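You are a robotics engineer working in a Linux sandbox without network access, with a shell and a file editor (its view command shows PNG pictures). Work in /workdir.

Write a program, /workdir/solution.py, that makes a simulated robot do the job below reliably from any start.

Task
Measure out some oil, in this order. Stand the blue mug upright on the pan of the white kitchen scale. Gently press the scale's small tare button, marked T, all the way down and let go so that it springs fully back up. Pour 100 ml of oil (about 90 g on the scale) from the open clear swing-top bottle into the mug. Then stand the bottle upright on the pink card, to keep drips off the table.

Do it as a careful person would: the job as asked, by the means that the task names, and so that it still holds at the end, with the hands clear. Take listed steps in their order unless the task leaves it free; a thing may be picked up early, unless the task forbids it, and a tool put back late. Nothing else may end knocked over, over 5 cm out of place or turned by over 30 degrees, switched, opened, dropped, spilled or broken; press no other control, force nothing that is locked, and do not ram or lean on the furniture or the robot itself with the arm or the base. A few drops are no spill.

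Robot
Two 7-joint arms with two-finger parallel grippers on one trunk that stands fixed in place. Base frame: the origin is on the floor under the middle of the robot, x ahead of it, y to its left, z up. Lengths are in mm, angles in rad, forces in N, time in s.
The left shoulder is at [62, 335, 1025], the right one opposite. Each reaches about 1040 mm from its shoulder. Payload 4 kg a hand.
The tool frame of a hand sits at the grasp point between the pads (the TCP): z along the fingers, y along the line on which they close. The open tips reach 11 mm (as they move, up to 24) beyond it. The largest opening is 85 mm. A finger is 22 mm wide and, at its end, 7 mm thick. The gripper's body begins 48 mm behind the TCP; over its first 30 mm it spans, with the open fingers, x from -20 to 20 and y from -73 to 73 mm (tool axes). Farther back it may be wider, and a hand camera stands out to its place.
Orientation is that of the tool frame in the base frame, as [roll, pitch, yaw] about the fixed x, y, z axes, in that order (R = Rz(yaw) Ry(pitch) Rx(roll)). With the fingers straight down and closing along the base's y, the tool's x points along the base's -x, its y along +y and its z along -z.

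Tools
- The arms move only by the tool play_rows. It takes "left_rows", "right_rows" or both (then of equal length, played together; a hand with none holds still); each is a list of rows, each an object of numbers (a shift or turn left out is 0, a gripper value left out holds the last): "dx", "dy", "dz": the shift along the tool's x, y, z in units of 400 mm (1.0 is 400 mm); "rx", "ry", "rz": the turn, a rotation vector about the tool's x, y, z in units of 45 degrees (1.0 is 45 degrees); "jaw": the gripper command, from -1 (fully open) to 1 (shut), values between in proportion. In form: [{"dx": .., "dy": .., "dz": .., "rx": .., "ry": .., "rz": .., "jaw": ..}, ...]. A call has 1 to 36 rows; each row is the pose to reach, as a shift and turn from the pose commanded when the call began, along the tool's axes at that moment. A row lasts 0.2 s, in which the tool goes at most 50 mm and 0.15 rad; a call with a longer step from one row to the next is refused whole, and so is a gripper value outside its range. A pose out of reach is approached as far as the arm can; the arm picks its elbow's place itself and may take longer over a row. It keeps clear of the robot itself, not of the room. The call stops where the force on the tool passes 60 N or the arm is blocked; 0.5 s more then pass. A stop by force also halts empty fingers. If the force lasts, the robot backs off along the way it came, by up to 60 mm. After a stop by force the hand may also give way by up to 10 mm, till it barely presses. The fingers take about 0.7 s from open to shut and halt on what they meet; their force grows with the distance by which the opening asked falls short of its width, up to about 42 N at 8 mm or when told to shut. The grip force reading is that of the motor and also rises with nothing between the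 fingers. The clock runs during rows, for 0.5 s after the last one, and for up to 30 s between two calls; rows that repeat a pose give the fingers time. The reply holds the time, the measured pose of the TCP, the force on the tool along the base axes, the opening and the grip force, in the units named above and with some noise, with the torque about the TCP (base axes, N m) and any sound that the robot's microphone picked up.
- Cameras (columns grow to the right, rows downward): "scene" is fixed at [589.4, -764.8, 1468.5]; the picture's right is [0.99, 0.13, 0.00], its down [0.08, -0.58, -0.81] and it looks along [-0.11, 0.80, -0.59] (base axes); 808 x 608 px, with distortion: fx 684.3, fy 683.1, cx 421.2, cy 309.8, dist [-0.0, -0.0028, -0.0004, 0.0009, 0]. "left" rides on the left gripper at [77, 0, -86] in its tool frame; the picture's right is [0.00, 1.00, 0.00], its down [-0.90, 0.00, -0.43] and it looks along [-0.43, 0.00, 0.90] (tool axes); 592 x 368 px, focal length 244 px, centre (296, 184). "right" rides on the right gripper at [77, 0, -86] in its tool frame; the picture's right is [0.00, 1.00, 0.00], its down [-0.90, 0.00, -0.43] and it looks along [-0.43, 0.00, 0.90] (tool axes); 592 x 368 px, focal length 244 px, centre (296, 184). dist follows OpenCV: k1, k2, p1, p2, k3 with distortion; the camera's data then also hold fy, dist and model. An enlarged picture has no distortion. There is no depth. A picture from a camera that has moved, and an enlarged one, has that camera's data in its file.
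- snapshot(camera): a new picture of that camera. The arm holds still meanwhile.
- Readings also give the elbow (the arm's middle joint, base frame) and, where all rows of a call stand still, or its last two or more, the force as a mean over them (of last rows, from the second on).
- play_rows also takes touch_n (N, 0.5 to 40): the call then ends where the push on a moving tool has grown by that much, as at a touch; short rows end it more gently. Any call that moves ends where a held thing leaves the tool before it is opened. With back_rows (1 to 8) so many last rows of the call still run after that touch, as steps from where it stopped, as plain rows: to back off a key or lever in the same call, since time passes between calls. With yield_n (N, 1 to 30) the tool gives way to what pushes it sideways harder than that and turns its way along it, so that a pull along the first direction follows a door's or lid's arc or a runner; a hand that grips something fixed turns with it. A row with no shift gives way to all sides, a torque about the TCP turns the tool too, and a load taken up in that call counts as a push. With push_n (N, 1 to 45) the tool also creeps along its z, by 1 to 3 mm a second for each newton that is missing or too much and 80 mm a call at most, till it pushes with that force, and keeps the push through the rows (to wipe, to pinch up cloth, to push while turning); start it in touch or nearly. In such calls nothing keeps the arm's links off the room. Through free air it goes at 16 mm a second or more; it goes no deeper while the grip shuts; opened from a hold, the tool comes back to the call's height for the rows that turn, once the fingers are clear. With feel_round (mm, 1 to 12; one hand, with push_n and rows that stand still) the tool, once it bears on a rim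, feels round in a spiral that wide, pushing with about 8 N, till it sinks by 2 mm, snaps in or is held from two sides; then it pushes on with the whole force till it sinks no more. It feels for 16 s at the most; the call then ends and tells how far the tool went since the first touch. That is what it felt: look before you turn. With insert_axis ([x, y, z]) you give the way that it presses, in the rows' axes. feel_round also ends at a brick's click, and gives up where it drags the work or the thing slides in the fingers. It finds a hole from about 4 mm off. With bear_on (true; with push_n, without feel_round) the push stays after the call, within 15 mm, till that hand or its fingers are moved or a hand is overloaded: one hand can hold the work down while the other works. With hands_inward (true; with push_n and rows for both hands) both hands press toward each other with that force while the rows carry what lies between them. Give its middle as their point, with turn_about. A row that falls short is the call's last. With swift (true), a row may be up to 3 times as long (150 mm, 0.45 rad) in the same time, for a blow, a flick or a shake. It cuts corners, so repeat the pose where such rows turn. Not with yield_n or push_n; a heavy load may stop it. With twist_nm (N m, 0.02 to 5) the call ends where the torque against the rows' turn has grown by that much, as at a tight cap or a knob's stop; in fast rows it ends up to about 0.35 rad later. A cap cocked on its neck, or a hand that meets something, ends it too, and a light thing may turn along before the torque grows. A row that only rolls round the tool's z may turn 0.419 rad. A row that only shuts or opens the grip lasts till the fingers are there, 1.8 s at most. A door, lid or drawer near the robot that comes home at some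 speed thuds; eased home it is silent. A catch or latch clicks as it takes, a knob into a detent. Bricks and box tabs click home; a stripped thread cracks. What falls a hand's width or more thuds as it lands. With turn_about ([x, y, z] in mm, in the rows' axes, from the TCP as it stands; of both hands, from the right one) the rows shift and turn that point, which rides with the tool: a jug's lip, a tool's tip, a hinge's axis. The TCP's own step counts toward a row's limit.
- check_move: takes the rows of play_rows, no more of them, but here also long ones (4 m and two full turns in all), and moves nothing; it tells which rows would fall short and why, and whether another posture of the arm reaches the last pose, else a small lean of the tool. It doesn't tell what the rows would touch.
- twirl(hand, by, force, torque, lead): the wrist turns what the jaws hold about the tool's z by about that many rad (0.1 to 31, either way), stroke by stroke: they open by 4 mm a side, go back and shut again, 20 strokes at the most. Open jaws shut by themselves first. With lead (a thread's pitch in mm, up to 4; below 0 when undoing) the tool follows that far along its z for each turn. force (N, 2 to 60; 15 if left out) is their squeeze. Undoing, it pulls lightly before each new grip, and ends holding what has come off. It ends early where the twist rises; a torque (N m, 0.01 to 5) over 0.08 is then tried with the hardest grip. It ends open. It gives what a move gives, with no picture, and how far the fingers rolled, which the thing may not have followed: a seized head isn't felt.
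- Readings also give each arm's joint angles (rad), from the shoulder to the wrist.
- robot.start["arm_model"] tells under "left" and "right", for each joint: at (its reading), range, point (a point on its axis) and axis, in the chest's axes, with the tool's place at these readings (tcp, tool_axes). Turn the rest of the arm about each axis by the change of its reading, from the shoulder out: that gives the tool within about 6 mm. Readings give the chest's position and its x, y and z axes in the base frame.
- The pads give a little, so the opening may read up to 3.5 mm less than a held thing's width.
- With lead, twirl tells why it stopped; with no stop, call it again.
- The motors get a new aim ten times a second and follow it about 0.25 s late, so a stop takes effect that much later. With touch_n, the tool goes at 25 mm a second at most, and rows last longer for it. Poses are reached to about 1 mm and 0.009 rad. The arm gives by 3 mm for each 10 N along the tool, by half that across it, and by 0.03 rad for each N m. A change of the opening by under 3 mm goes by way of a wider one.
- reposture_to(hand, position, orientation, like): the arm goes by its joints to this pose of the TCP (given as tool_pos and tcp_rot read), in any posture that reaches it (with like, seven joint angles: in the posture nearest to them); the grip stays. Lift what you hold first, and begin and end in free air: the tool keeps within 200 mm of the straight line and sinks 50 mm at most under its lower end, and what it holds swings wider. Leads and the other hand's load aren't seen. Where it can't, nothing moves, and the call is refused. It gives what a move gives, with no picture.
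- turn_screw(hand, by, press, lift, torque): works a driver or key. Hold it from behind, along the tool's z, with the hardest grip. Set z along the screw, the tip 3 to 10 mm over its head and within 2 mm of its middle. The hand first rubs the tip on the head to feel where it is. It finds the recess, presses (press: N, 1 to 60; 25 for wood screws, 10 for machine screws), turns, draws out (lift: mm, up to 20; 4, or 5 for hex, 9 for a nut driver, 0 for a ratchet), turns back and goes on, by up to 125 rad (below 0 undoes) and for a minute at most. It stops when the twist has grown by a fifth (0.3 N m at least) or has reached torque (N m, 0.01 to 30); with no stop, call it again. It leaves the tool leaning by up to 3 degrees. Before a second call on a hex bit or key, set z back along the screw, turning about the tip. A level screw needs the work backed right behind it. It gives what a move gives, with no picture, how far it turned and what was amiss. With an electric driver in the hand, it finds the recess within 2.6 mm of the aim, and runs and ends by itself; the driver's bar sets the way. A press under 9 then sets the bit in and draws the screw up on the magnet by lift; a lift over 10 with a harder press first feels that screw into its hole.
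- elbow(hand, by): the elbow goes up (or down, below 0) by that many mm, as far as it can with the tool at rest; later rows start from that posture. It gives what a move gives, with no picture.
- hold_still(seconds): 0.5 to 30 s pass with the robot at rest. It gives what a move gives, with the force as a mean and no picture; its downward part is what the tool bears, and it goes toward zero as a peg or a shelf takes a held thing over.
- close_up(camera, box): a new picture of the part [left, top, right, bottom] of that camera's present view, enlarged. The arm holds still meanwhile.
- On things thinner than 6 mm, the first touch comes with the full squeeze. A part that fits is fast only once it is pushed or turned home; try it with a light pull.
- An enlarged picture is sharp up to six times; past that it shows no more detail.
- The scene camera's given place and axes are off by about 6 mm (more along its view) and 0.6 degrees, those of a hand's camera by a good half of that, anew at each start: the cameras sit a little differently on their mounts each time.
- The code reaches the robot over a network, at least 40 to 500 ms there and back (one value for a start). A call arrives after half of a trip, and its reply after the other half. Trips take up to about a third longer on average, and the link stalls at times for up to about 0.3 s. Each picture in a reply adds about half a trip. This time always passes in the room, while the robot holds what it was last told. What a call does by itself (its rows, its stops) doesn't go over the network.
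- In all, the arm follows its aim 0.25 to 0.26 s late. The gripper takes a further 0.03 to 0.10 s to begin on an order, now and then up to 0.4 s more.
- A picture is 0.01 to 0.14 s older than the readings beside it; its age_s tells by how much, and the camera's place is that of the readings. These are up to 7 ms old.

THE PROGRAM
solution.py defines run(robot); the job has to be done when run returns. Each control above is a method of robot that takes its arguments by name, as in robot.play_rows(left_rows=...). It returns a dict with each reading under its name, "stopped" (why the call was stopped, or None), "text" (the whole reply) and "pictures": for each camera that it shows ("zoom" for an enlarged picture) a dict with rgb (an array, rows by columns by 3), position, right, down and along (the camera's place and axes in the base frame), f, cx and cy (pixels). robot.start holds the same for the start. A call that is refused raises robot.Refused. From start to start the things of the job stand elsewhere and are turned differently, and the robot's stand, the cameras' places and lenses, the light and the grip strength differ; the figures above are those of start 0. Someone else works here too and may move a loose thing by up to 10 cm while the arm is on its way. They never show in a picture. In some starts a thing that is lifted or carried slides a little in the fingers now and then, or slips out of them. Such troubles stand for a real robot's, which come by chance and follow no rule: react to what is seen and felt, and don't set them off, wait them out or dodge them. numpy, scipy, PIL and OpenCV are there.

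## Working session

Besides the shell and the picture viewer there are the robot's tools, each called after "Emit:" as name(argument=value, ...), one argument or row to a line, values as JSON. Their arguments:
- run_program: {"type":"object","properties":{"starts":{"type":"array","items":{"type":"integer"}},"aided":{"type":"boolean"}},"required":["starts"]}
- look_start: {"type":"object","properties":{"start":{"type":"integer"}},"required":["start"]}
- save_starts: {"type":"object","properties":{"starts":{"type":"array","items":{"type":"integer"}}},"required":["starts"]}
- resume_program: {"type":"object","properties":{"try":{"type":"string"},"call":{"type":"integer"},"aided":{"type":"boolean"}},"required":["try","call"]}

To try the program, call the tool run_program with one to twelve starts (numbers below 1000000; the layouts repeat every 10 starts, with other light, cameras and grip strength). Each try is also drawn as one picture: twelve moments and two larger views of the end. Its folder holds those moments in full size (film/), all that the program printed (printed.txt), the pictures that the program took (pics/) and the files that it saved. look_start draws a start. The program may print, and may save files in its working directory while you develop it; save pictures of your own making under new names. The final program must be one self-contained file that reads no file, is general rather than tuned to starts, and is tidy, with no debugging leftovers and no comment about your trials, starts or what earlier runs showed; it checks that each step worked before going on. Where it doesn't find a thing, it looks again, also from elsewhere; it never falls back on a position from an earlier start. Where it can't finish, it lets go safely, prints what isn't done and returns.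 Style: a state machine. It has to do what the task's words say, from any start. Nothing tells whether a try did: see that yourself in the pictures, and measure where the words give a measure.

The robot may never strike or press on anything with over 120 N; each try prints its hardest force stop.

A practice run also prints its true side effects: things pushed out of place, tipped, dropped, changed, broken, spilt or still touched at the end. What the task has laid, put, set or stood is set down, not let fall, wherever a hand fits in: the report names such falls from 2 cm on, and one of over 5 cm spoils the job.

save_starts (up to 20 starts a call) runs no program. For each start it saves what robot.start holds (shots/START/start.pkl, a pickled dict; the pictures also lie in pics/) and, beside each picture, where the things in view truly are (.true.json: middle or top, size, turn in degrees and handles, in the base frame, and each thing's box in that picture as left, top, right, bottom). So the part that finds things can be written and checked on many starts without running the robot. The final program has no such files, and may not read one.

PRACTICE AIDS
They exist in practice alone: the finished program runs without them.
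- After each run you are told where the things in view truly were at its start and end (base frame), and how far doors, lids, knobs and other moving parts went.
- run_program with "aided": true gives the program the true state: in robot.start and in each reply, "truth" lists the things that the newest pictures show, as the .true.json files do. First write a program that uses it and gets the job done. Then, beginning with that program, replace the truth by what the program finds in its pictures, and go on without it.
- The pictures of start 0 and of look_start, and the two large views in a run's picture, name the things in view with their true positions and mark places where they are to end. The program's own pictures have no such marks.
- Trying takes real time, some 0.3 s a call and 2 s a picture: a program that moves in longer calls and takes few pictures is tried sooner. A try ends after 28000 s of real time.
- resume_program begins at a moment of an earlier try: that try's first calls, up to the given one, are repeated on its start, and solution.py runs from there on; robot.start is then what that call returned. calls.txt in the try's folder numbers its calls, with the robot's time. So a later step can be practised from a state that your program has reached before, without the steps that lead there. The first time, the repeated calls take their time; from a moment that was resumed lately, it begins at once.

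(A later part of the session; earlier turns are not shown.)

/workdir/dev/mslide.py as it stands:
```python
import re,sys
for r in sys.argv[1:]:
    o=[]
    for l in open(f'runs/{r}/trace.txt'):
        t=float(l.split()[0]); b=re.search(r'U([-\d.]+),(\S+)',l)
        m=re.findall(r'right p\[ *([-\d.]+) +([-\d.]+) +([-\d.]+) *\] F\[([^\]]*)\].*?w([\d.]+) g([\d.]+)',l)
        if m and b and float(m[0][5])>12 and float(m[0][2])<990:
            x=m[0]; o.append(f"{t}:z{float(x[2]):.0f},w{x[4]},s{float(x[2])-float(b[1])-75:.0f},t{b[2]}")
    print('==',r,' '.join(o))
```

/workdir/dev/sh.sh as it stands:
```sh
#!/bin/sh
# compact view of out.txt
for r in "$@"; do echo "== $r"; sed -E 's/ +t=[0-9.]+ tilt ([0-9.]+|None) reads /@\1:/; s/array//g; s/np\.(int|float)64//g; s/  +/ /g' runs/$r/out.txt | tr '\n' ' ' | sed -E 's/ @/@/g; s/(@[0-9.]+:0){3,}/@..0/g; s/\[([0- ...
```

Emit:
run_program(
  starts=[63,60,61,66,68,64],
  aided=true,
)

```text
start 63: the program ran to its end; ended at 402 s after 248 calls; force stops 0; side effects: none; picture: runs/023_start63/film.png
truly, at the start (base frame, mm): mug middle [474.0, -185.0, 847.0], turned 115.0 degrees; kitchen scale pan top [618.0, 100.0, 818.0], turned -90.0 degrees; kitchen scale tare button middle [514.0, 45.0, 819.0], slid to -0.0 (shut 0.0, open 2.0); swing-top bottle middle [934.0, -161.0, 930.0], turned -177.0 degrees; order card middle [720.0, -70.0, 800.0], turned 0.0 degrees; bottle cap middle [707.0, -245.0, 913.0], turned 3.0 degrees; dropper cap middle [705.0, -203.0, 875.0], turned -117.0 degrees; kitchen scale middle [600.0, 100.0, 809.0], turned -90.0 degrees
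truly, at the end (base frame, mm): mug middle [621.0, 83.0, 865.0], turned -77.0 degrees; kitchen scale tare button middle [514.0, 45.0, 819.0], slid to -0.0 (shut 0.0, open 2.0); swing-top bottle middle [719.0, -71.0, 930.0], turned -163.0 degrees; order card middle [720.0, -70.0, 800.0], turned 0.0 degrees; wire lever middle [702.0, -59.0, 1017.0], turned to 2.8 degrees (shut 34.0, open 0.0); bottle stopper middle [750.0, -92.0, 996.0], turned to 115.0 degrees (shut 0.0, open 115.0); bottle cap middle [707.0, -245.0, 913.0], turned 3.0 degrees; dropper cap middle [705.0, -203.0, 875.0], turned -117.0 degrees; dropper cap middle [733.0, -177.0, 875.0], turned -134.0 degrees; dropper cap middle [745.0, -220.0, 875.0], turned 73.0 degrees; bottle cap middle [753.0, -301.0, 913.0], turned 162.0 degrees; bottle cap middle [747.0, -259.0, 894.0], turned 108.0 degrees; oil bottle middle [782.0, -202.0, 904.0], turned -161.0 degrees; oil bottle middle [707.0, -245.0, 863.0], turned 3.0 degrees; dropper bottle middle [705.0, -203.0, 853.0], turned -117.0 degrees
truly, parts that move: kitchen scale tare button slides from 0 (shut) to 2 (open) mm: -0 at the start, -0 to 2 on the way, -0 at the end; wire lever turns from 34 (shut) to 0 (open) degrees: 0.1 at the start, 0.1 to 2.8 on the way, 2.8 at the end; bottle stopper turns from 0 (shut) to 115 (open) degrees: 115 at the start, 114.2 to 115 on the way, 115 at the end; tool drawer slides from 0 (shut) to 310 (open) mm: 0 at the start, 0 to 0 on the way, 0 at the end; lavender jar clasp turns from 184 (shut) to 9 (open) degrees: 9 at the start, 9 to 9 on the way, 9 at the end; lavender jar lid turns from 0 (shut) to 200 (open) degrees: 200 at the start, 200 to 200 on the way, 200 at the end
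Done: 90 g of oil are in the mug, and the bottle stands on the card.

start 60: the program ran to its end; ended at 354 s after 246 calls; force stops 0; side effects: none; picture: runs/023_start60/film.png
truly, at the start (base frame, mm): mug middle [422.0, -268.0, 847.0], turned 123.0 degrees; kitchen scale pan top [618.0, 100.0, 818.0], turned -90.0 degrees; kitchen scale tare button middle [514.0, 45.0, 819.0], slid to -0.0 (shut 0.0, open 2.0); swing-top bottle middle [809.0, -47.0, 930.0], turned 7.0 degrees; order card middle [572.0, -176.0, 800.0], turned -26.0 degrees; kitchen scale middle [600.0, 100.0, 809.0], turned -90.0 degrees; bottle stopper middle [782.0, -21.0, 996.0], turned to 115.0 degrees (shut 0.0, open 115.0); wire lever middle [824.0, -62.0, 1017.0], turned to 0.1 degrees (shut 34.0, open 0.0)
truly, at the end (base frame, mm): mug middle [619.0, 82.0, 865.0], turned -78.0 degrees; kitchen scale tare button middle [514.0, 45.0, 819.0], slid to -0.0 (shut 0.0, open 2.0); swing-top bottle middle [569.0, -171.0, 930.0], turned -13.0 degrees; order card middle [572.0, -176.0, 800.0], turned -26.0 degrees; wire lever middle [578.0, -189.0, 1017.0], turned to 1.6 degrees (shut 34.0, open 0.0); bottle stopper middle [553.0, -136.0, 996.0], turned to 115.0 degrees (shut 0.0, open 115.0)
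truly, parts that move: kitchen scale tare button slides from 0 (shut) to 2 (open) mm: -0 at the start, -0 to 2 on the way, -0 at the end; bottle stopper turns from 0 (shut) to 115 (open) degrees: 115 at the start, 115 to 115 on the way, 115 at the end; wire lever turns from 34 (shut) to 0 (open) degrees: 0.1 at the start, 0.1 to 1.6 on the way, 1.6 at the end; tool drawer slides from 0 (shut) to 310 (open) mm: 0 at the start, 0 to 0 on the way, 0 at the end
Done: 98 g of oil are in the mug, and the bottle stands on the card.

start 61: the program ran to its end; ended at 449 s after 228 calls; force stops 0; side effects: none; picture: runs/023_start61/film.png
truly, at the start (base frame, mm): mug middle [459.0, -182.0, 847.0], turned 114.0 degrees; kitchen scale pan top [568.0, 150.0, 818.0], turned -90.0 degrees; kitchen scale tare button middle [464.0, 95.0, 819.0], slid to -0.0 (shut 0.0, open 2.0); swing-top bottle middle [893.0, -123.0, 930.0], turned 15.0 degrees; order card middle [601.0, -9.0, 800.0], turned 15.0 degrees; bottle cap middle [657.0, -195.0, 913.0], turned 3.0 degrees; dropper cap middle [655.0, -153.0, 875.0], turned -117.0 degrees; dropper cap middle [683.0, -128.0, 875.0], turned -134.0 degrees; bottle cap middle [703.0, -251.0, 913.0], turned 162.0 degrees; dropper cap middle [695.0, -170.0, 875.0], turned 73.0 degrees; bottle cap middle [697.0, -209.0, 894.0], turned 108.0 degrees; oil bottle middle [657.0, -195.0, 863.0], turned 3.0 degrees; oil bottle middle [732.0, -153.0, 904.0], turned -161.0 degrees; lemon sign middle [744.0, -340.0, 928.0], turned -84.0 degrees; bottle cap middle [745.0, -191.0, 904.0], turned -161.0 degrees; bottle cap middle [719.0, -130.0, 878.0], turned -42.0 degrees
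truly, at the end (base frame, mm): mug middle [570.0, 130.0, 865.0], turned -75.0 degrees; kitchen scale pan top [568.0, 150.0, 818.0], turned -90.0 degrees; kitchen scale tare button middle [464.0, 95.0, 819.0], slid to -0.0 (shut 0.0, open 2.0); swing-top bottle middle [602.0, -12.0, 930.0], turned 11.0 degrees; order card middle [601.0, -9.0, 800.0], turned 15.0 degrees; wire lever middle [618.0, -26.0, 1017.0], turned to 2.1 degrees (shut 34.0, open 0.0); bottle stopper middle [574.0, 13.0, 996.0], turned to 115.0 degrees (shut 0.0, open 115.0); bottle cap middle [657.0, -195.0, 913.0], turned 3.0 degrees; dropper cap middle [655.0, -153.0, 875.0], turned -117.0 degrees
truly, parts that move: kitchen scale tare button slides from 0 (shut) to 2 (open) mm: -0 at the start, -0 to 2 on the way, -0 at the end; bottle stopper turns from 0 (shut) to 115 (open) degrees: 115 at the start, 115 to 115 on the way, 115 at the end; wire lever turns from 34 (shut) to 0 (open) degrees: 0.1 at the start, 0.1 to 2.1 on the way, 2.1 at the end; lavender jar clasp turns from 184 (shut) to 9 (open) degrees: 9 at the start, 9 to 9 on the way, 9 at the end; tool drawer slides from 0 (shut) to 310 (open) mm: 0 at the start, 0 to 0 on the way, 0 at the end; lavender jar lid turns from 0 (shut) to 200 (open) degrees: 200 at the start, 200 to 200 on the way, 200 at the end
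Done: 92 g of oil are in the mug, and the bottle stands on the card.

start 66: the program ran to its end; ended at 460 s after 283 calls; force stops 0; side effects: none; picture: runs/023_start66/film.png
truly, at the start (base frame, mm): mug middle [362.0, -213.0, 847.0], turned -66.0 degrees; kitchen scale pan top [518.0, 50.0, 818.0], turned -90.0 degrees; kitchen scale tare button middle [414.0, -5.0, 819.0], slid to -0.0 (shut 0.0, open 2.0); swing-top bottle middle [876.0, -213.0, 930.0], turned -167.0 degrees; order card middle [476.0, -152.0, 800.0], turned -93.0 degrees; kitchen scale middle [500.0, 50.0, 809.0], turned -90.0 degrees; bottle cap middle [607.0, -295.0, 913.0], turned 3.0 degrees; dropper cap middle [605.0, -253.0, 875.0], turned -117.0 degrees; bottle cap middle [653.0, -351.0, 913.0], turned 162.0 degrees; dropper cap middle [633.0, -228.0, 875.0], turned -134.0 degrees; dropper cap middle [645.0, -270.0, 875.0], turned 73.0 degrees; bottle cap middle [647.0, -309.0, 894.0], turned 108.0 degrees; oil bottle middle [607.0, -295.0, 863.0], turned 3.0 degrees; lemon sign middle [694.0, -440.0, 928.0], turned -84.0 degrees
truly, at the end (base frame, mm): mug middle [535.0, 49.0, 865.0], turned -5.0 degrees; kitchen scale tare button middle [414.0, -5.0, 819.0], slid to -0.0 (shut 0.0, open 2.0); swing-top bottle middle [479.0, -153.0, 930.0], turned 177.0 degrees; order card middle [476.0, -152.0, 800.0], turned -93.0 degrees; wire lever middle [467.0, -136.0, 1016.0], turned to 3.6 degrees (shut 34.0, open 0.0); bottle stopper middle [500.0, -185.0, 996.0], turned to 115.0 degrees (shut 0.0, open 115.0); candle snuffer middle [448.0, 480.0, 818.0], turned 2.0 degrees
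truly, parts that move: kitchen scale tare button slides from 0 (shut) to 2 (open) mm: -0 at the start, -0 to 2 on the way, -0 at the end; wire lever turns from 34 (shut) to 0 (open) degrees: 0.1 at the start, 0.1 to 3.6 on the way, 3.6 at the end; bottle stopper turns from 0 (shut) to 115 (open) degrees: 115 at the start, 114.3 to 115 on the way, 115 at the end; lavender jar clasp turns from 184 (shut) to 9 (open) degrees: 9 at the start, 9 to 9 on the way, 9 at the end; tool drawer slides from 0 (shut) to 310 (open) mm: 0 at the start, 0 to 0 on the way, 0 at the end; lavender jar lid turns from 0 (shut) to 200 (open) degrees: 200 at the start, 200 to 200 on the way, 200 at the end
   stop: stopped in row 12 (left hand): the held thing left the tool; the commanded pose is now the measured one
Trouble in bring_bottle: what the left hand held has slipped out of it
Done: 89 g of oil are in the mug, and the bottle stands on the card.

start 68: the program ran to its end; ended at 416 s after 242 calls; force stops 0; side effects: none; picture: runs/023_start68/film.png
truly, at the start (base frame, mm): mug middle [441.0, -280.0, 847.0], turned 1.0 degrees; kitchen scale pan top [568.0, 100.0, 818.0], turned -90.0 degrees; kitchen scale tare button middle [464.0, 45.0, 819.0], slid to -0.0 (shut 0.0, open 2.0); swing-top bottle middle [923.0, -166.0, 930.0], turned -45.0 degrees; order card middle [528.0, -70.0, 800.0], turned 146.0 degrees; bottle cap middle [657.0, -245.0, 913.0], turned 3.0 degrees; dropper cap middle [655.0, -203.0, 875.0], turned -117.0 degrees; kitchen scale middle [550.0, 100.0, 809.0], turned -90.0 degrees; bottle cap middle [703.0, -301.0, 913.0], turned 162.0 degrees; dropper cap middle [683.0, -178.0, 875.0], turned -134.0 degrees; oil bottle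 middle [657.0, -245.0, 863.0], turned 3.0 degrees; bottle cap middle [697.0, -259.0, 894.0], turned 108.0 degrees; dropper cap middle [695.0, -220.0, 875.0], turned 73.0 degrees; dropper bottle middle [655.0, -203.0, 853.0], turned -117.0 degrees; lemon sign middle [744.0, -390.0, 928.0], turned -84.0 degrees; oil bottle middle [732.0, -203.0, 904.0], turned -161.0 degrees
truly, at the end (base frame, mm): mug middle [582.0, 103.0, 865.0], turned 23.0 degrees; kitchen scale tare button middle [464.0, 45.0, 819.0], slid to -0.0 (shut 0.0, open 2.0); swing-top bottle middle [529.0, -77.0, 930.0], turned -66.0 degrees; order card middle [528.0, -70.0, 800.0], turned 146.0 degrees; wire lever middle [519.0, -96.0, 1017.0], turned to 1.9 degrees (shut 34.0, open 0.0); bottle stopper middle [547.0, -44.0, 996.0], turned to 115.0 degrees (shut 0.0, open 115.0)
truly, parts that move: kitchen scale tare button slides from 0 (shut) to 2 (open) mm: -0 at the start, -0 to 2 on the way, -0 at the end; bottle stopper turns from 0 (shut) to 115 (open) degrees: 115 at the start, 115 to 115 on the way, 115 at the end; wire lever turns from 34 (shut) to 0 (open) degrees: 0.1 at the start, 0.1 to 1.9 on the way, 1.9 at the end; tool drawer slides from 0 (shut) to 310 (open) mm: 0 at the start, 0 to 0 on the way, 0 at the end; lavender jar clasp turns from 184 (shut) to 9 (open) degrees: 9 at the start, 9 to 9 on the way, 9 at the end; lavender jar lid turns from 0 (shut) to 200 (open) degrees: 200 at the start, 200 to 200 on the way, 200 at the end
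Done: 90 g of oil are in the mug, and the bottle stands on the card.

start 64: the program ran to its end; ended at 440 s after 233 calls; force stops 0; side effects: none; picture: runs/023_start64/film.png
truly, at the start (base frame, mm): mug middle [379.0, -83.0, 847.0], turned 45.0 degrees; kitchen scale pan top [568.0, 100.0, 818.0], turned -90.0 degrees; kitchen scale tare button middle [464.0, 45.0, 819.0], slid to -0.0 (shut 0.0, open 2.0); swing-top bottle middle [824.0, -70.0, 930.0], turned -97.0 degrees; order card middle [670.0, -70.0, 800.0], turned 0.0 degrees; bottle cap middle [657.0, -245.0, 913.0], turned 3.0 degrees; dropper cap middle [655.0, -203.0, 875.0], turned -117.0 degrees; dropper cap middle [683.0, -177.0, 875.0], turned -134.0 degrees; dropper cap middle [695.0, -220.0, 875.0], turned 73.0 degrees; kitchen scale middle [550.0, 100.0, 809.0], turned -90.0 degrees; dropper bottle middle [655.0, -203.0, 853.0], turned -117.0 degrees; oil bottle middle [657.0, -245.0, 863.0], turned 3.0 degrees; bottle cap middle [697.0, -259.0, 894.0], turned 108.0 degrees; bottle cap middle [703.0, -301.0, 913.0], turned 162.0 degrees; oil bottle middle [732.0, -202.0, 904.0], turned -161.0 degrees; dropper bottle middle [695.0, -220.0, 853.0], turned 73.0 degrees
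truly, at the end (base frame, mm): mug middle [586.0, 86.0, 865.0], turned -35.0 degrees; kitchen scale tare button middle [464.0, 45.0, 819.0], slid to -0.0 (shut 0.0, open 2.0); swing-top bottle middle [671.0, -63.0, 930.0], turned -111.0 degrees; order card middle [670.0, -70.0, 800.0], turned 0.0 degrees; wire lever middle [651.0, -69.0, 1017.0], turned to 2.5 degrees (shut 34.0, open 0.0); bottle stopper middle [707.0, -52.0, 996.0], turned to 115.0 degrees (shut 0.0, open 115.0); bottle cap middle [657.0, -245.0, 913.0], turned 3.0 degrees; dropper cap middle [655.0, -203.0, 875.0], turned -117.0 degrees; dropper cap middle [683.0, -177.0, 875.0], turned -134.0 degrees; dropper cap middle [695.0, -220.0, 875.0], turned 73.0 degrees; bottle cap middle [703.0, -301.0, 913.0], turned 162.0 degrees; bottle cap middle [697.0, -259.0, 894.0], turned 108.0 degrees; oil bottle middle [732.0, -202.0, 904.0], turned -161.0 degrees; oil bottle middle [657.0, -245.0, 863.0], turned 3.0 degrees; dropper bottle middle [655.0, -203.0, 853.0], turned -117.0 degrees
truly, parts that move: kitchen scale tare button slides from 0 (shut) to 2 (open) mm: -0 at the start, -0 to 2 on the way, -0 at the end; wire lever turns from 34 (shut) to 0 (open) degrees: 0.1 at the start, 0.1 to 2.5 on the way, 2.5 at the end; bottle stopper turns from 0 (shut) to 115 (open) degrees: 115 at the start, 115 to 115 on the way, 115 at the end; tool drawer slides from 0 (shut) to 310 (open) mm: 0 at the start, 0 to 0 on the way, 0 at the end
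Done: 90 g of oil are in the mug, and the bottle stands on the card.
```

```bash
cd /workdir && cp -r runs/023_* keep/; for s in 60 61 63 64 66 68; do echo "== $s"; dev/sh.sh 023_start$s | grep -E "pour@|weigh@[78][0-9.]+:[1-9]" | sed -E 's/@([0-9]+)\.([0-9])[0-9]*:/ \1.\2:/g'; grep -E "slid|Trouble" runs/023_start$s/out.txt | tr '\n' ' ' | sed 's/  */ /g'; echo; done; python dev/mslide.py 023_start6{0,1,3,4,6,8}; dev/sh.sh 023_start66 | sed -n '6,14p' | cut -c1-330
```

```text
== 60
[231] pour@..0 87.2:2 87.4:5 87.5:8 87.6:14 87.4:19 87.3:22 87.4:25 87.6:27 87.8:29 88.0:31 88.2:36 88.1:41 88.0:45 88.0:49 88.0:52 88.1:56 88.1:58 88.4:61 88.5:63 88.7:66 88.8:71 88.6:76 88.4:78 88.4:81 88.3:83 88.3:84 88.3:84 88.4:81 88.6:82 88.6:83 88.6:84 88.6:85 88.6:86 88.6:87 88.6:91 
[285] weigh 81.6:98 81.6:98 
 slid -0.1 slid 0.0 slid 0.1 slid 1.4 
== 61
[306] pour@..0 86.0:2 86.3:7 86.4:12 86.5:16 86.7:20 86.9:27 86.9:33 87.0:44 86.8:57 86.5:66 86.4:68 86.6:71 86.8:74 86.9:78 86.9:81 86.9:84 86.9:87 86.8:89 86.8:92 86.7:94 
[373] weigh 79.7:92 79.7:92 
 slid 0.1 slid -0.6 slid 1.4 slid 0.4 slid 2.2 
== 63
[281] pour@..0 86.0:8 85.7:14 85.6:19 85.6:23 85.6:26 85.8:28 86.0:30 86.3:32 86.5:40 86.2:45 86.2:50 86.2:54 86.3:58 86.3:60 86.6:62 86.8:64 87.0:68 87.1:74 86.9:78 86.8:82 86.6:85 86.4:86 86.5:87 86.5:88 86.5:89 86.5:90 86.5:91 86.5:92 86.5:93 
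[335] weigh 79.5:90 79.5:90 
 slid 1.2 slid 1.2 slid 2.5 slid 0.9 slid 3.1 
== 64
[295] pour@..0 87.2:3 87.4:8 87.5:12 87.7:21 87.6:27 87.7:33 87.8:35 88.1:38 88.3:44 88.4:50 88.4:55 88.6:59 88.7:65 88.8:70 88.9:76 88.8:81 88.7:85 88.6:87 88.6:88 88.6:90 88.6:91 88.6:93 
[368] weigh 81.6:90 81.6:90 
 slid 0.2 slid 0.3 slid 0.4 slid 2.9 slid 7.4 
== 66
[346] pour@..0 83.6:2 83.8:5 83.9:11 83.7:15 83.7:19 83.7:21 83.9:24 84.0:26 84.2:29 84.3:33 84.3:37 84.3:40 84.4:42 84.7:44 84.9:46 85.1:51 85.0:55 85.0:59 85.0:63 85.0:65 85.2:68 85.2:71 85.3:73 85.4:76 85.3:77 85.4:79 85.5:80 85.5:81 85.6:83 85.6:86 85.4:89 85.2:92 
[391] weigh 78.2:89 78.2:89 
 slid 2.2 slid 2.4 slid 1.7 Trouble in bring_bottle: what the left hand held has slipped out of it slid -0.4 slid 1.1 
== 68
[281] pour@..0 87.8:3 87.9:11 87.8:16 87.8:21 87.9:24 88.1:27 88.3:30 88.5:34 88.7:38 88.8:42 88.9:50 88.7:55 88.8:59 88.9:63 89.1:66 89.2:69 89.4:71 89.6:77 89.4:82 89.2:87 88.9:89 88.9:90 88.9:92 88.9:93 
[343] weigh 81.9:90 81.9:90 
 slid 0.5 slid 0.2 slid 6.2 slid -0.1 slid 2.3 
== 023_start60 67.8:z868,w77.8,s-7,t0 71.2:z916,w77.8,s-7,t0 72.6:z916,w77.8,s-7,t0 81.3:z916,w77.8,s-6,t0 84.8:z916,w77.8,s-7,t0 86.2:z916,w77.8,s-7,t0 92.1:z868,w77.8,s-7,t0 93.0:z868,w77.8,s-7,t0 94.4:z868,w77.8,s-7,t0 96.3:z918,w77.8,s-8,t0 99.5:z916,w77.8,s-7,t0 100.9:z916,w77.8,s-7,t0 104.9:z886,w77.8,s-7,t0 105.9:z886,w77.8,s-7,t0 107.2:z886,w77.8,s-7,t0 210.8:z978,w0.2,s85,t0 213.6:z880,w0.2,s-14,t0 215.8:z880,w0.2,s-12,t0 218.3:z880,w0.2,s-13,t0 221.0:z877,w0.2,s-16,t0 223.6:z875,w0.2,s-18,t0 225.0:z875,w0.2,s-18,t0 227.5:z873,w0.2,s-20,t0 229.7:z873,w0.2,s-20,t0 231.9:z873,w0.2,s-20,t0 232.9:z873,w0.2,s-20,t0 233.6:z873,w0.2,s-20,t0 234.6:z873,w0.2,s-20,t0 235.5:z873,w0.2,s-20,t0 236.4:z874,w0.2,s-19,t0 237.3:z873,w0.2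,s-20,t0 238.2:z872,w0.2,s-21,t0 239.1:z872,w0.2,s-21,t0 240.1:z873,w0.2,s-20,t0 241.0:z873,w0.2,s-20,t0 241.9:z873,w0.2,s-20,t0 242.9:z872,w0.2,s-21,t0 243.8:z872,w0.2,s-21,t0 244.8:z872,w0.2,s-21,t0 245.7:z872,w0.2,s-21,t0 246.6:z872,w0.2,s-21,t0 247.5:z872,w0.2,s-21,t0 248.6:z872,w0.2,s-21,t0 249.5:z874,w0.2,s-19,t0 250.4:z876,w0.2,s-17,t0 251.3:z879,w0.2,s-14,t0 252.2:z881,w0.2,s-12,t0 253.2:z883,w0.2,s-10,t0 254.1:z883,w0.2,s-10,t0 255.0:z885,w0.2,s-8,t0 255.9:z884,w0.2,s-8,t0 256.9:z883,w0.2,s-10,t0 257.7:z883,w0.2,s-10,t0 258.7:z884,w0.2,s-10,t0 259.7:z884,w0.2,s-10,t0 260.6:z885,w0.2,s-8,t0 261.5:z886,w0.2,s-7,t0 262.4:z887,w0.2,s-6,t0 263.3:z887,w0.2,s-6,t0 264.2:z887,w0.2,s-6,t0 265.1:z887,w0.2,s-6,t0 266.1:z887,w0.2,s-6,t0 267.0:z887,w0.2,s-6,t0 267.9:z887,w0.2,s-6,t0 268.8:z887,w0.2,s-6,t0 269.7:z888,w0.2,s-5,t0 270.6:z889,w0.2,s-4,t0 271.6:z890,w0.2,s-3,t0 272.5:z889,w0.2,s-4,t0 273.4:z889,w0.2,s-4,t0 274.3:z889,w0.2,s-4,t0 275.2:z889,w0.2,s-4,t0 276.1:z887,w0.2,s-6,t0 277.0:z888,w0.2,s-6,t0 277.9:z889,w0.2,s-4,t0 278.9:z890,w0.2,s-4,t0 279.8:z890,w0.2,s-4,t0 280.7:z890,w0.2,s-3,t0 281.6:z890,w0.2,s-4,t0 282.5:z890,w0.2,s-3,t0 283.4:z892,w0.2,s-1,t0 284.4:z894,w0.2,s1,t0 285.7:z878,w0.2,s-15,t0 287.9:z878,w0.2,s-15,t0 290.1:z878,w0.2,s-15,t0 293.8:z878,w0.2,s-15,t0 297.2:z882,w0.2,s-11,t0 300.4:z881,w0.2,s-12,t0 301.9:z880,w0.2,s-13,t0 304.7:z976,w0.2,s83,t0
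== 023_start61 79.0:z868,w77.0,s-7,t0 82.6:z916,w77.0,s-7,t0 84.3:z916,w77.0,s-7,t0 93.2:z916,w77.0,s-8,t0 95.8:z916,w77.0,s-7,t0 97.5:z916,w77.0,s-7,t0 103.5:z868,w77.0,s-7,t0 104.7:z868,w77.0,s-7,t0 106.4:z868,w77.0,s-7,t0 109.0:z916,w77.0,s-8,t0 112.5:z915,w77.0,s-7,t0 114.1:z915,w77.0,s-7,t0 118.5:z885,w77.0,s-8,t0 119.8:z885,w77.0,s-8,t0 121.4:z885,w77.0,s-8,t0 281.1:z976,w0.2,s83,t0 284.1:z880,w0.2,s-13,t0 287.3:z880,w0.2,s-13,t0 290.2:z880,w0.2,s-12,t0 293.3:z879,w0.2,s-14,t0 296.1:z876,w0.2,s-17,t0 297.8:z876,w0.2,s-17,t0 301.1:z873,w0.2,s-20,t0 304.0:z873,w0.2,s-20,t0 306.9:z873,w0.2,s-20,t0 308.5:z873,w0.2,s-20,t0 309.6:z873,w0.2,s-20,t0 311.2:z873,w0.2,s-20,t0 312.8:z873,w0.2,s-20,t0 314.4:z873,w0.2,s-20,t0 316.1:z873,w0.2,s-20,t0 317.7:z873,w0.2,s-20,t0 319.3:z872,w0.2,s-21,t0 320.9:z873,w0.2,s-20,t0 322.6:z872,w0.2,s-21,t0 324.2:z872,w0.2,s-20,t0 325.8:z872,w0.2,s-21,t0 327.5:z872,w0.2,s-21,t0 329.1:z872,w0.2,s-21,t0 330.7:z873,w0.2,s-20,t0 332.3:z872,w0.2,s-21,t0 333.9:z872,w0.2,s-21,t0 335.5:z872,w0.2,s-21,t0 337.1:z875,w0.2,s-18,t0 338.8:z877,w0.2,s-16,t0 340.5:z878,w0.2,s-14,t0 342.2:z878,w0.2,s-14,t0 344.0:z880,w0.2,s-13,t0 345.6:z880,w0.2,s-13,t0 347.2:z881,w0.2,s-12,t0 348.8:z881,w0.2,s-12,t0 350.5:z882,w0.2,s-11,t0 352.1:z887,w0.2,s-6,t0 353.7:z887,w0.2,s-6,t0 355.3:z885,w0.2,s-8,t0 356.9:z885,w0.2,s-8,t0 358.6:z885,w0.2,s-8,t0 360.2:z886,w0.2,s-7,t0 361.8:z886,w0.2,s-7,t0 363.4:z887,w0.2,s-6,t0 365.1:z887,w0.2,s-6,t0 366.7:z887,w0.2,s-6,t0 368.3:z887,w0.2,s-6,t0 369.9:z887,w0.2,s-6,t0 371.5:z887,w0.2,s-6,t0 373.9:z875,w0.2,s-18,t0 376.3:z876,w0.2,s-17,t0 379.2:z876,w0.2,s-17,t0 383.4:z877,w0.2,s-16,t0 387.0:z880,w0.2,s-13,t0 391.2:z878,w0.2,s-14,t0 393.2:z878,w0.2,s-14,t0 396.3:z977,w0.2,s84,t0
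== 023_start63 71.2:z869,w77.4,s-6,t0 74.7:z916,w77.4,s-6,t0 76.1:z916,w77.4,s-6,t0 84.8:z917,w77.4,s-5,t0 86.8:z916,w77.4,s-6,t0 88.3:z916,w77.4,s-6,t0 94.1:z869,w77.4,s-6,t0 95.2:z869,w77.4,s-6,t0 96.6:z869,w77.4,s-6,t0 98.7:z916,w77.4,s-6,t0 102.0:z916,w77.4,s-6,t0 103.4:z916,w77.4,s-6,t0 107.4:z887,w77.4,s-6,t0 108.5:z887,w77.4,s-6,t0 109.9:z887,w77.4,s-6,t0 258.7:z976,w0.0,s83,t0 262.3:z878,w0.0,s-15,t0 264.6:z877,w0.0,s-16,t0 267.2:z877,w0.0,s-16,t0 269.9:z874,w0.0,s-19,t0 272.6:z871,w0.0,s-22,t0 274.0:z871,w0.0,s-22,t0 276.7:z869,w0.0,s-24,t0 279.1:z869,w0.0,s-24,t0 281.4:z869,w0.0,s-24,t0 282.5:z869,w0.0,s-24,t0 283.4:z869,w0.0,s-24,t0 284.4:z869,w0.0,s-24,t0 285.5:z868,w0.0,s-25,t0 286.6:z869,w0.0,s-24,t0 287.7:z869,w0.0,s-24,t0 288.7:z870,w0.0,s-23,t0 289.8:z869,w0.0,s-24,t0 290.9:z873,w0.0,s-20,t0 292.0:z873,w0.0,s-20,t0 293.1:z873,w0.0,s-20,t0 294.1:z873,w0.0,s-20,t0 295.2:z873,w0.0,s-20,t0 296.3:z874,w0.0,s-19,t0 297.6:z873,w0.0,s-20,t0 298.6:z873,w0.0,s-20,t0 299.7:z872,w0.0,s-21,t0 300.8:z872,w0.0,s-21,t0 301.9:z874,w0.0,s-19,t0 303.0:z878,w0.0,s-15,t0 304.1:z878,w0.0,s-14,t0 305.1:z879,w0.0,s-14,t0 306.2:z878,w0.0,s-15,t0 307.3:z878,w0.0,s-15,t0 308.4:z878,w0.0,s-15,t0 309.4:z878,w0.0,s-15,t0 310.5:z879,w0.0,s-14,t0 311.6:z881,w0.0,s-12,t0 312.6:z881,w0.0,s-12,t0 313.7:z881,w0.0,s-12,t0 314.8:z881,w0.0,s-12,t0 315.9:z881,w0.0,s-12,t0 316.9:z881,w0.0,s-12,t0 318.0:z881,w0.0,s-12,t0 319.1:z882,w0.0,s-10,t0 320.1:z883,w0.0,s-10,t0 321.2:z884,w0.0,s-9,t0 322.3:z884,w0.0,s-9,t0 323.4:z884,w0.0,s-9,t0 324.4:z884,w0.0,s-9,t0 325.5:z883,w0.0,s-10,t0 326.6:z882,w0.0,s-10,t0 327.6:z883,w0.0,s-10,t0 328.7:z882,w0.0,s-11,t0 329.8:z883,w0.0,s-10,t0 330.9:z883,w0.0,s-10,t0 332.0:z882,w0.0,s-10,t0 333.1:z883,w0.0,s-10,t0 334.1:z883,w0.0,s-10,t0 335.6:z874,w0.0,s-19,t0 337.8:z874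,w0.0,s-19,t0 340.1:z874,w0.0,s-19,t0 343.8:z876,w0.0,s-17,t0 347.1:z880,w0.0,s-13,t0 350.3:z879,w0.0,s-14,t0 351.9:z877,w0.0,s-16,t0 354.8:z973,w0.0,s80,t0
== 023_start64 78.3:z868,w78.6,s-7,t0 81.9:z916,w78.6,s-7,t0 83.6:z916,w78.6,s-7,t0 90.7:z916,w78.6,s-7,t0 92.6:z916,w78.6,s-7,t0 98.7:z868,w78.6,s-7,t0 100.2:z868,w78.6,s-7,t0 101.8:z868,w78.6,s-7,t0 104.4:z916,w78.6,s-6,t0 107.9:z914,w78.6,s-6,t0 109.6:z914,w78.6,s-6,t0 113.7:z886,w78.6,s-7,t0 114.9:z886,w78.6,s-7,t0 116.6:z886,w78.6,s-7,t0 270.7:z974,w0.0,s81,t0 273.8:z875,w0.0,s-18,t0 276.2:z876,w0.0,s-17,t0 279.1:z877,w0.0,s-16,t0 281.9:z873,w0.0,s-20,t0 284.8:z870,w0.0,s-23,t0 286.4:z870,w0.0,s-23,t0 289.7:z872,w0.0,s-20,t0 292.6:z873,w0.0,s-20,t0 295.5:z873,w0.0,s-20,t0 297.1:z873,w0.0,s-20,t0 298.1:z873,w0.0,s-20,t0 299.8:z873,w0.0,s-20,t0 301.4:z873,w0.0,s-20,t0 303.0:z873,w0.0,s-20,t0 304.6:z873,w0.0,s-20,t0 306.2:z873,w0.0,s-20,t0 307.8:z873,w0.0,s-20,t0 309.4:z872,w0.0,s-21,t0 311.0:z873,w0.0,s-20,t0 312.6:z873,w0.0,s-20,t0 314.2:z872,w0.0,s-21,t0 315.9:z872,w0.0,s-21,t0 317.5:z872,w0.0,s-20,t0 319.1:z873,w0.0,s-20,t0 320.7:z872,w0.0,s-21,t0 322.3:z872,w0.0,s-21,t0 323.9:z872,w0.0,s-21,t0 325.6:z875,w0.0,s-18,t0 327.1:z877,w0.0,s-16,t0 328.8:z878,w0.0,s-14,t0 330.5:z882,w0.0,s-12,t0 332.2:z884,w0.0,s-9,t0 333.9:z884,w0.0,s-9,t0 335.5:z886,w0.0,s-7,t0 337.1:z886,w0.0,s-7,t0 338.8:z886,w0.0,s-7,t0 340.4:z886,w0.0,s-7,t0 342.1:z886,w0.0,s-7,t0 343.7:z887,w0.0,s-6,t0 345.3:z888,w0.0,s-5,t0 346.9:z888,w0.0,s-5,t0 348.5:z888,w0.0,s-5,t0 350.1:z889,w0.0,s-4,t0 351.7:z890,w0.0,s-3,t0 353.2:z890,w0.0,s-3,t0 354.9:z890,w0.0,s-2,t0 356.5:z891,w0.0,s-2,t0 358.1:z890,w0.0,s-3,t0 359.7:z890,w0.0,s-3,t0 361.4:z890,w0.0,s-3,t0 363.0:z890,w0.0,s-3,t0 364.6:z890,w0.0,s-3,t0 366.2:z890,w0.0,s-3,t0 368.3:z873,w0.0,s-20,t0 370.6:z874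,w0.0,s-19,t0 373.5:z874,w0.0,s-19,t0 377.7:z876,w0.0,s-17,t0 381.4:z879,w0.0,s-14,t0 385.0:z876,w0.0,s-17,t0 386.9:z876,w0.0,s-17,t0 389.9:z973,w0.0,s80,t0
== 023_start66 65.3:z869,w78.6,s-6,t0 68.7:z915,w78.6,s-6,t0 70.0:z915,w78.6,s-6,t0 75.3:z916,w78.5,s-4,t1 76.7:z916,w78.5,s-4,t1 82.2:z870,w78.5,s-4,t1 83.2:z870,w78.5,s-5,t1 84.5:z870,w78.5,s-5,t1 86.4:z915,w78.5,s-4,t1 89.6:z916,w78.5,s-4,t1 91.0:z916,w78.5,s-4,t1 94.7:z888,w78.5,s-4,t1 95.6:z888,w78.5,s-4,t1 97.0:z888,w78.5,s-5,t1 325.5:z979,w0.0,s86,t0 328.3:z879,w0.0,s-14,t0 330.5:z879,w0.0,s-14,t0 333.0:z880,w0.0,s-13,t0 335.6:z878,w0.0,s-15,t0 338.4:z875,w0.0,s-18,t0 339.8:z875,w0.0,s-18,t0 342.3:z873,w0.0,s-20,t0 344.5:z873,w0.0,s-20,t0 346.7:z873,w0.0,s-20,t0 347.6:z873,w0.0,s-20,t0 348.4:z873,w0.0,s-20,t0 349.3:z873,w0.0,s-20,t0 350.2:z874,w0.0,s-19,t0 351.1:z872,w0.0,s-21,t0 352.0:z872,w0.0,s-21,t0 352.9:z873,w0.0,s-20,t0 353.8:z872,w0.0,s-20,t0 354.7:z873,w0.0,s-20,t0 355.6:z873,w0.0,s-20,t0 356.5:z874,w0.0,s-19,t0 357.4:z873,w0.0,s-20,t0 358.3:z874,w0.0,s-19,t0 359.2:z875,w0.0,s-18,t0 360.1:z877,w0.0,s-16,t0 361.0:z877,w0.0,s-16,t0 361.9:z878,w0.0,s-15,t0 362.9:z878,w0.0,s-15,t0 363.8:z878,w0.0,s-15,t0 364.7:z878,w0.0,s-15,t0 365.6:z878,w0.0,s-15,t0 366.5:z878,w0.0,s-15,t0 367.4:z878,w0.0,s-15,t0 368.2:z877,w0.0,s-16,t0 369.2:z878,w0.0,s-15,t0 370.1:z878,w0.0,s-15,t0 371.0:z878,w0.0,s-15,t0 371.9:z878,w0.0,s-15,t0 372.8:z879,w0.0,s-14,t0 373.7:z880,w0.0,s-13,t0 374.6:z880,w0.0,s-12,t0 375.5:z880,w0.0,s-12,t0 376.4:z880,w0.0,s-13,t0 377.3:z880,w0.0,s-13,t0 378.2:z880,w0.0,s-13,t0 379.1:z880,w0.0,s-13,t0 379.9:z881,w0.0,s-12,t0 380.9:z881,w0.0,s-12,t0 381.8:z881,w0.0,s-12,t0 382.6:z882,w0.0,s-11,t0 383.5:z882,w0.0,s-11,t0 384.4:z882,w0.0,s-11,t0 385.3:z882,w0.0,s-11,t0 386.2:z882,w0.0,s-11,t0 387.2:z883,w0.0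,s-10,t0 388.1:z883,w0.0,s-10,t0 389.0:z883,w0.0,s-10,t0 389.9:z882,w0.0,s-11,t0 391.2:z878,w0.0,s-15,t0 393.2:z878,w0.0,s-15,t0 395.4:z878,w0.0,s-15,t0 398.9:z879,w0.0,s-14,t0 402.1:z881,w0.0,s-12,t0 405.3:z883,w0.0,s-10,t0 406.9:z880,w0.0,s-13,t0 409.6:z977,w0.0,s84,t0
== 023_start68 71.2:z868,w77.3,s-7,t0 74.7:z916,w77.3,s-7,t0 76.2:z916,w77.3,s-7,t0 83.4:z916,w77.3,s-6,t0 85.0:z916,w77.3,s-6,t0 90.9:z869,w77.3,s-6,t0 92.1:z869,w77.3,s-6,t0 93.6:z868,w77.3,s-6,t0 95.9:z916,w77.3,s-7,t0 99.2:z916,w77.3,s-6,t0 100.8:z916,w77.3,s-6,t0 104.9:z886,w77.3,s-7,t0 106.0:z886,w77.3,s-7,t0 107.5:z886,w77.3,s-7,t0 258.2:z971,w0.1,s78,t0 261.2:z874,w0.1,s-19,t0 263.5:z874,w0.1,s-19,t0 266.2:z874,w0.1,s-19,t0 269.0:z872,w0.1,s-21,t0 271.7:z868,w0.1,s-24,t0 273.2:z869,w0.1,s-24,t0 276.1:z870,w0.1,s-23,t0 278.7:z870,w0.1,s-23,t0 281.3:z870,w0.1,s-23,t0 282.6:z870,w0.1,s-23,t0 283.5:z870,w0.1,s-23,t0 284.8:z871,w0.1,s-22,t0 286.4:z871,w0.1,s-22,t0 287.6:z871,w0.1,s-22,t0 288.9:z871,w0.1,s-22,t0 290.1:z870,w0.1,s-22,t0 291.4:z870,w0.1,s-22,t0 292.7:z870,w0.1,s-23,t0 294.0:z870,w0.1,s-23,t0 295.3:z870,w0.1,s-23,t0 296.6:z870,w0.1,s-23,t0 297.9:z870,w0.1,s-23,t0 299.2:z871,w0.1,s-22,t0 300.5:z871,w0.1,s-22,t0 301.7:z870,w0.1,s-23,t0 303.0:z870,w0.1,s-23,t0 304.2:z870,w0.1,s-23,t0 305.6:z872,w0.1,s-21,t0 306.8:z874,w0.1,s-19,t0 308.0:z876,w0.1,s-17,t0 309.3:z879,w0.1,s-14,t0 310.6:z881,w0.1,s-12,t0 311.8:z884,w0.1,s-9,t0 313.1:z884,w0.1,s-9,t0 314.4:z884,w0.1,s-9,t0 315.7:z884,w0.1,s-9,t0 317.0:z884,w0.1,s-9,t0 318.2:z884,w0.1,s-9,t0 319.7:z886,w0.1,s-7,t0 321.1:z886,w0.1,s-7,t0 322.4:z886,w0.1,s-6,t0 323.6:z887,w0.1,s-6,t0 324.9:z888,w0.1,s-5,t0 326.2:z888,w0.1,s-6,t0 327.5:z888,w0.1,s-6,t0 328.8:z888,w0.1,s-5,t0 330.0:z888,w0.1,s-5,t0 331.3:z888,w0.1,s-5,t0 332.6:z889,w0.1,s-4,t0 333.9:z890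,w0.1,s-3,t0 335.1:z890,w0.1,s-3,t0 336.4:z889,w0.1,s-4,t0 337.7:z889,w0.1,s-4,t0 338.9:z889,w0.1,s-4,t0 340.2:z889,w0.1,s-4,t0 341.5:z889,w0.1,s-4,t0 343.2:z871,w0.1,s-22,t0 345.4:z871,w0.1,s-22,t0 348.0:z871,w0.1,s-22,t0 351.9:z872,w0.1,s-20,t0 355.4:z876,w0.1,s-17,t0 358.7:z878,w0.1,s-15,t0 360.4:z874,w0.1,s-19,t0 363.4:z970,w0.1,s78,t0
[84] place_mug  scale 1 (([-3., 3., 0.]), 0.0) true [500. 50. 818.]  slid 2.4  mug 1 (([0.4, 1.7, 0. ]), -4) 0.81 true [516.1 50.7 818. ] -5.0 
[106] tare@None:0 
[138] take_bottle  merits [0.52, 0.69, 0.18, 0.59, -0.34, 0.43, -0.82, 0.24]  choose_neck_grasp [10]  bottle 1 [1. 0.2 0. ] 1.0 true [ 876. -213. 800.] 0  bottle 1 [0.3 2.7 0. ] 1.0 true [ 876. -213. 800.] 0 
[160] hand_over  merits [0.2, 0.5, 0.18, 1.0, 0.46, 1.0, 0.95, 1.0]  choose_place [([680., -34., 800.]), 0]  slid 1.7 
[181] take_bottle  merits [0.95, 1.0, -2.87, 1.0, -2.87, 1.0, -2.87, 0.65]  choose_neck_grasp [-70]  bottle 1 [6. 0.1 0. ] 0.86 true [682. -37. 800.] 0  bottle 1 [4.2 0.1 0. ] 0.89 true [682. -37. 800.] 0 
[212] bring_bottle  stop: stopped in row 12 (left hand): the held thing left the tool; the commanded pose is now the measured one Trouble in bring_bottle: what the left hand held has slipped out of it 
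[216] let_go 
[221] survey  scale 14 (([0., 1., 0.]), 0.0) true [500. 50. 818.]  mug 14 (([3.7, 1. , 0. ]), -1) 0.71 true [516.1 50.7 818. ] -5.0  bottle 14 [1.3 0.7 0. ] 0.82 true [678. 17. 800.] 0  card 14 [1. 3. 0.] true [ 476. -152. 800.] 
[254] take_bottle  merits [0.86, 1.0, -2.87, 1.0, -2.87, 1.0, -2.87, 0.39]  choose_neck_grasp [-70]  bottle 1 [ 3.1 -2. 0. ] 1.0 true [678. 17. 800.] 0  bottle 1 [3.6 0.7 0. ] 0.97 true [678. 17. 800.] 0 
```

```bash
cd /workdir && ls && ls src dev runs | head -100 && wc -l src/* && cat dev/mk2.sh
```

```text
__pycache__
dev
keep
pics
runs
shots
solution.py
src
start0
tmp
dev:
aid.py
cam.py
data.py
e1.py
e2.py
e3.py
e4.py
e5.py
e6.py
e7.py
e8.py
ed.py
k1.py
k2.py
k3.py
k4.py
lib.py
mk.sh
mk2.sh
model10.py
mont.py
mslide.py
off.py
pour.py
s1.py
sh.sh
slide.py
t1.py
t10.py
t11.py
t12.py
t13.py
t14.py
t15.py
t16.py
t17.py
t18.py
t19.py
t2.py
t20.py
t21.py
t22.py
t23.py
t24.py
t25.py
t26.py
t27.py
t28.py
t29.py
t3.py
t4.py
t5.py
t6.py
t7.py
t8.py
t9.py
x1.py
x2.py

runs:
002_start10
003_start10
004_start10
005_start10
006_start10
007_start10
008_start10
009_start10
010_start10
011_start10
012_start20
012_start21
012_start22
012_start23
012_start24
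012_start25
012_start26
012_start27
012_start28
012_start29
013_start30
013_start31
013_start33
013_start34
013_start35
013_start36
013_start37
013_start39
014_start40
014_start46
015_start40
015_start46
016_start40
017_start40
018_start40
019_start42
019_start43
019_start45
020_start50
   53 src/a_head.py
   80 src/b_geom.py
  167 src/c_arm.py
  302 src/d_see.py
   80 src/e_disp.py
  112 src/f_clear.py
  518 src/g_job.py
 1312 total
#!/bin/sh
cd /workdir
case $1 in
 final) cat src/*.py > solution.py;;
 over) (cat src/*.py dev/aid.py; echo OVERRIDE=True) > solution.py;;
 *) (cat src/*.py dev/aid.py; echo OVERRIDE=False) > solution.py;;
esac
python -m py_compile solution.py
```

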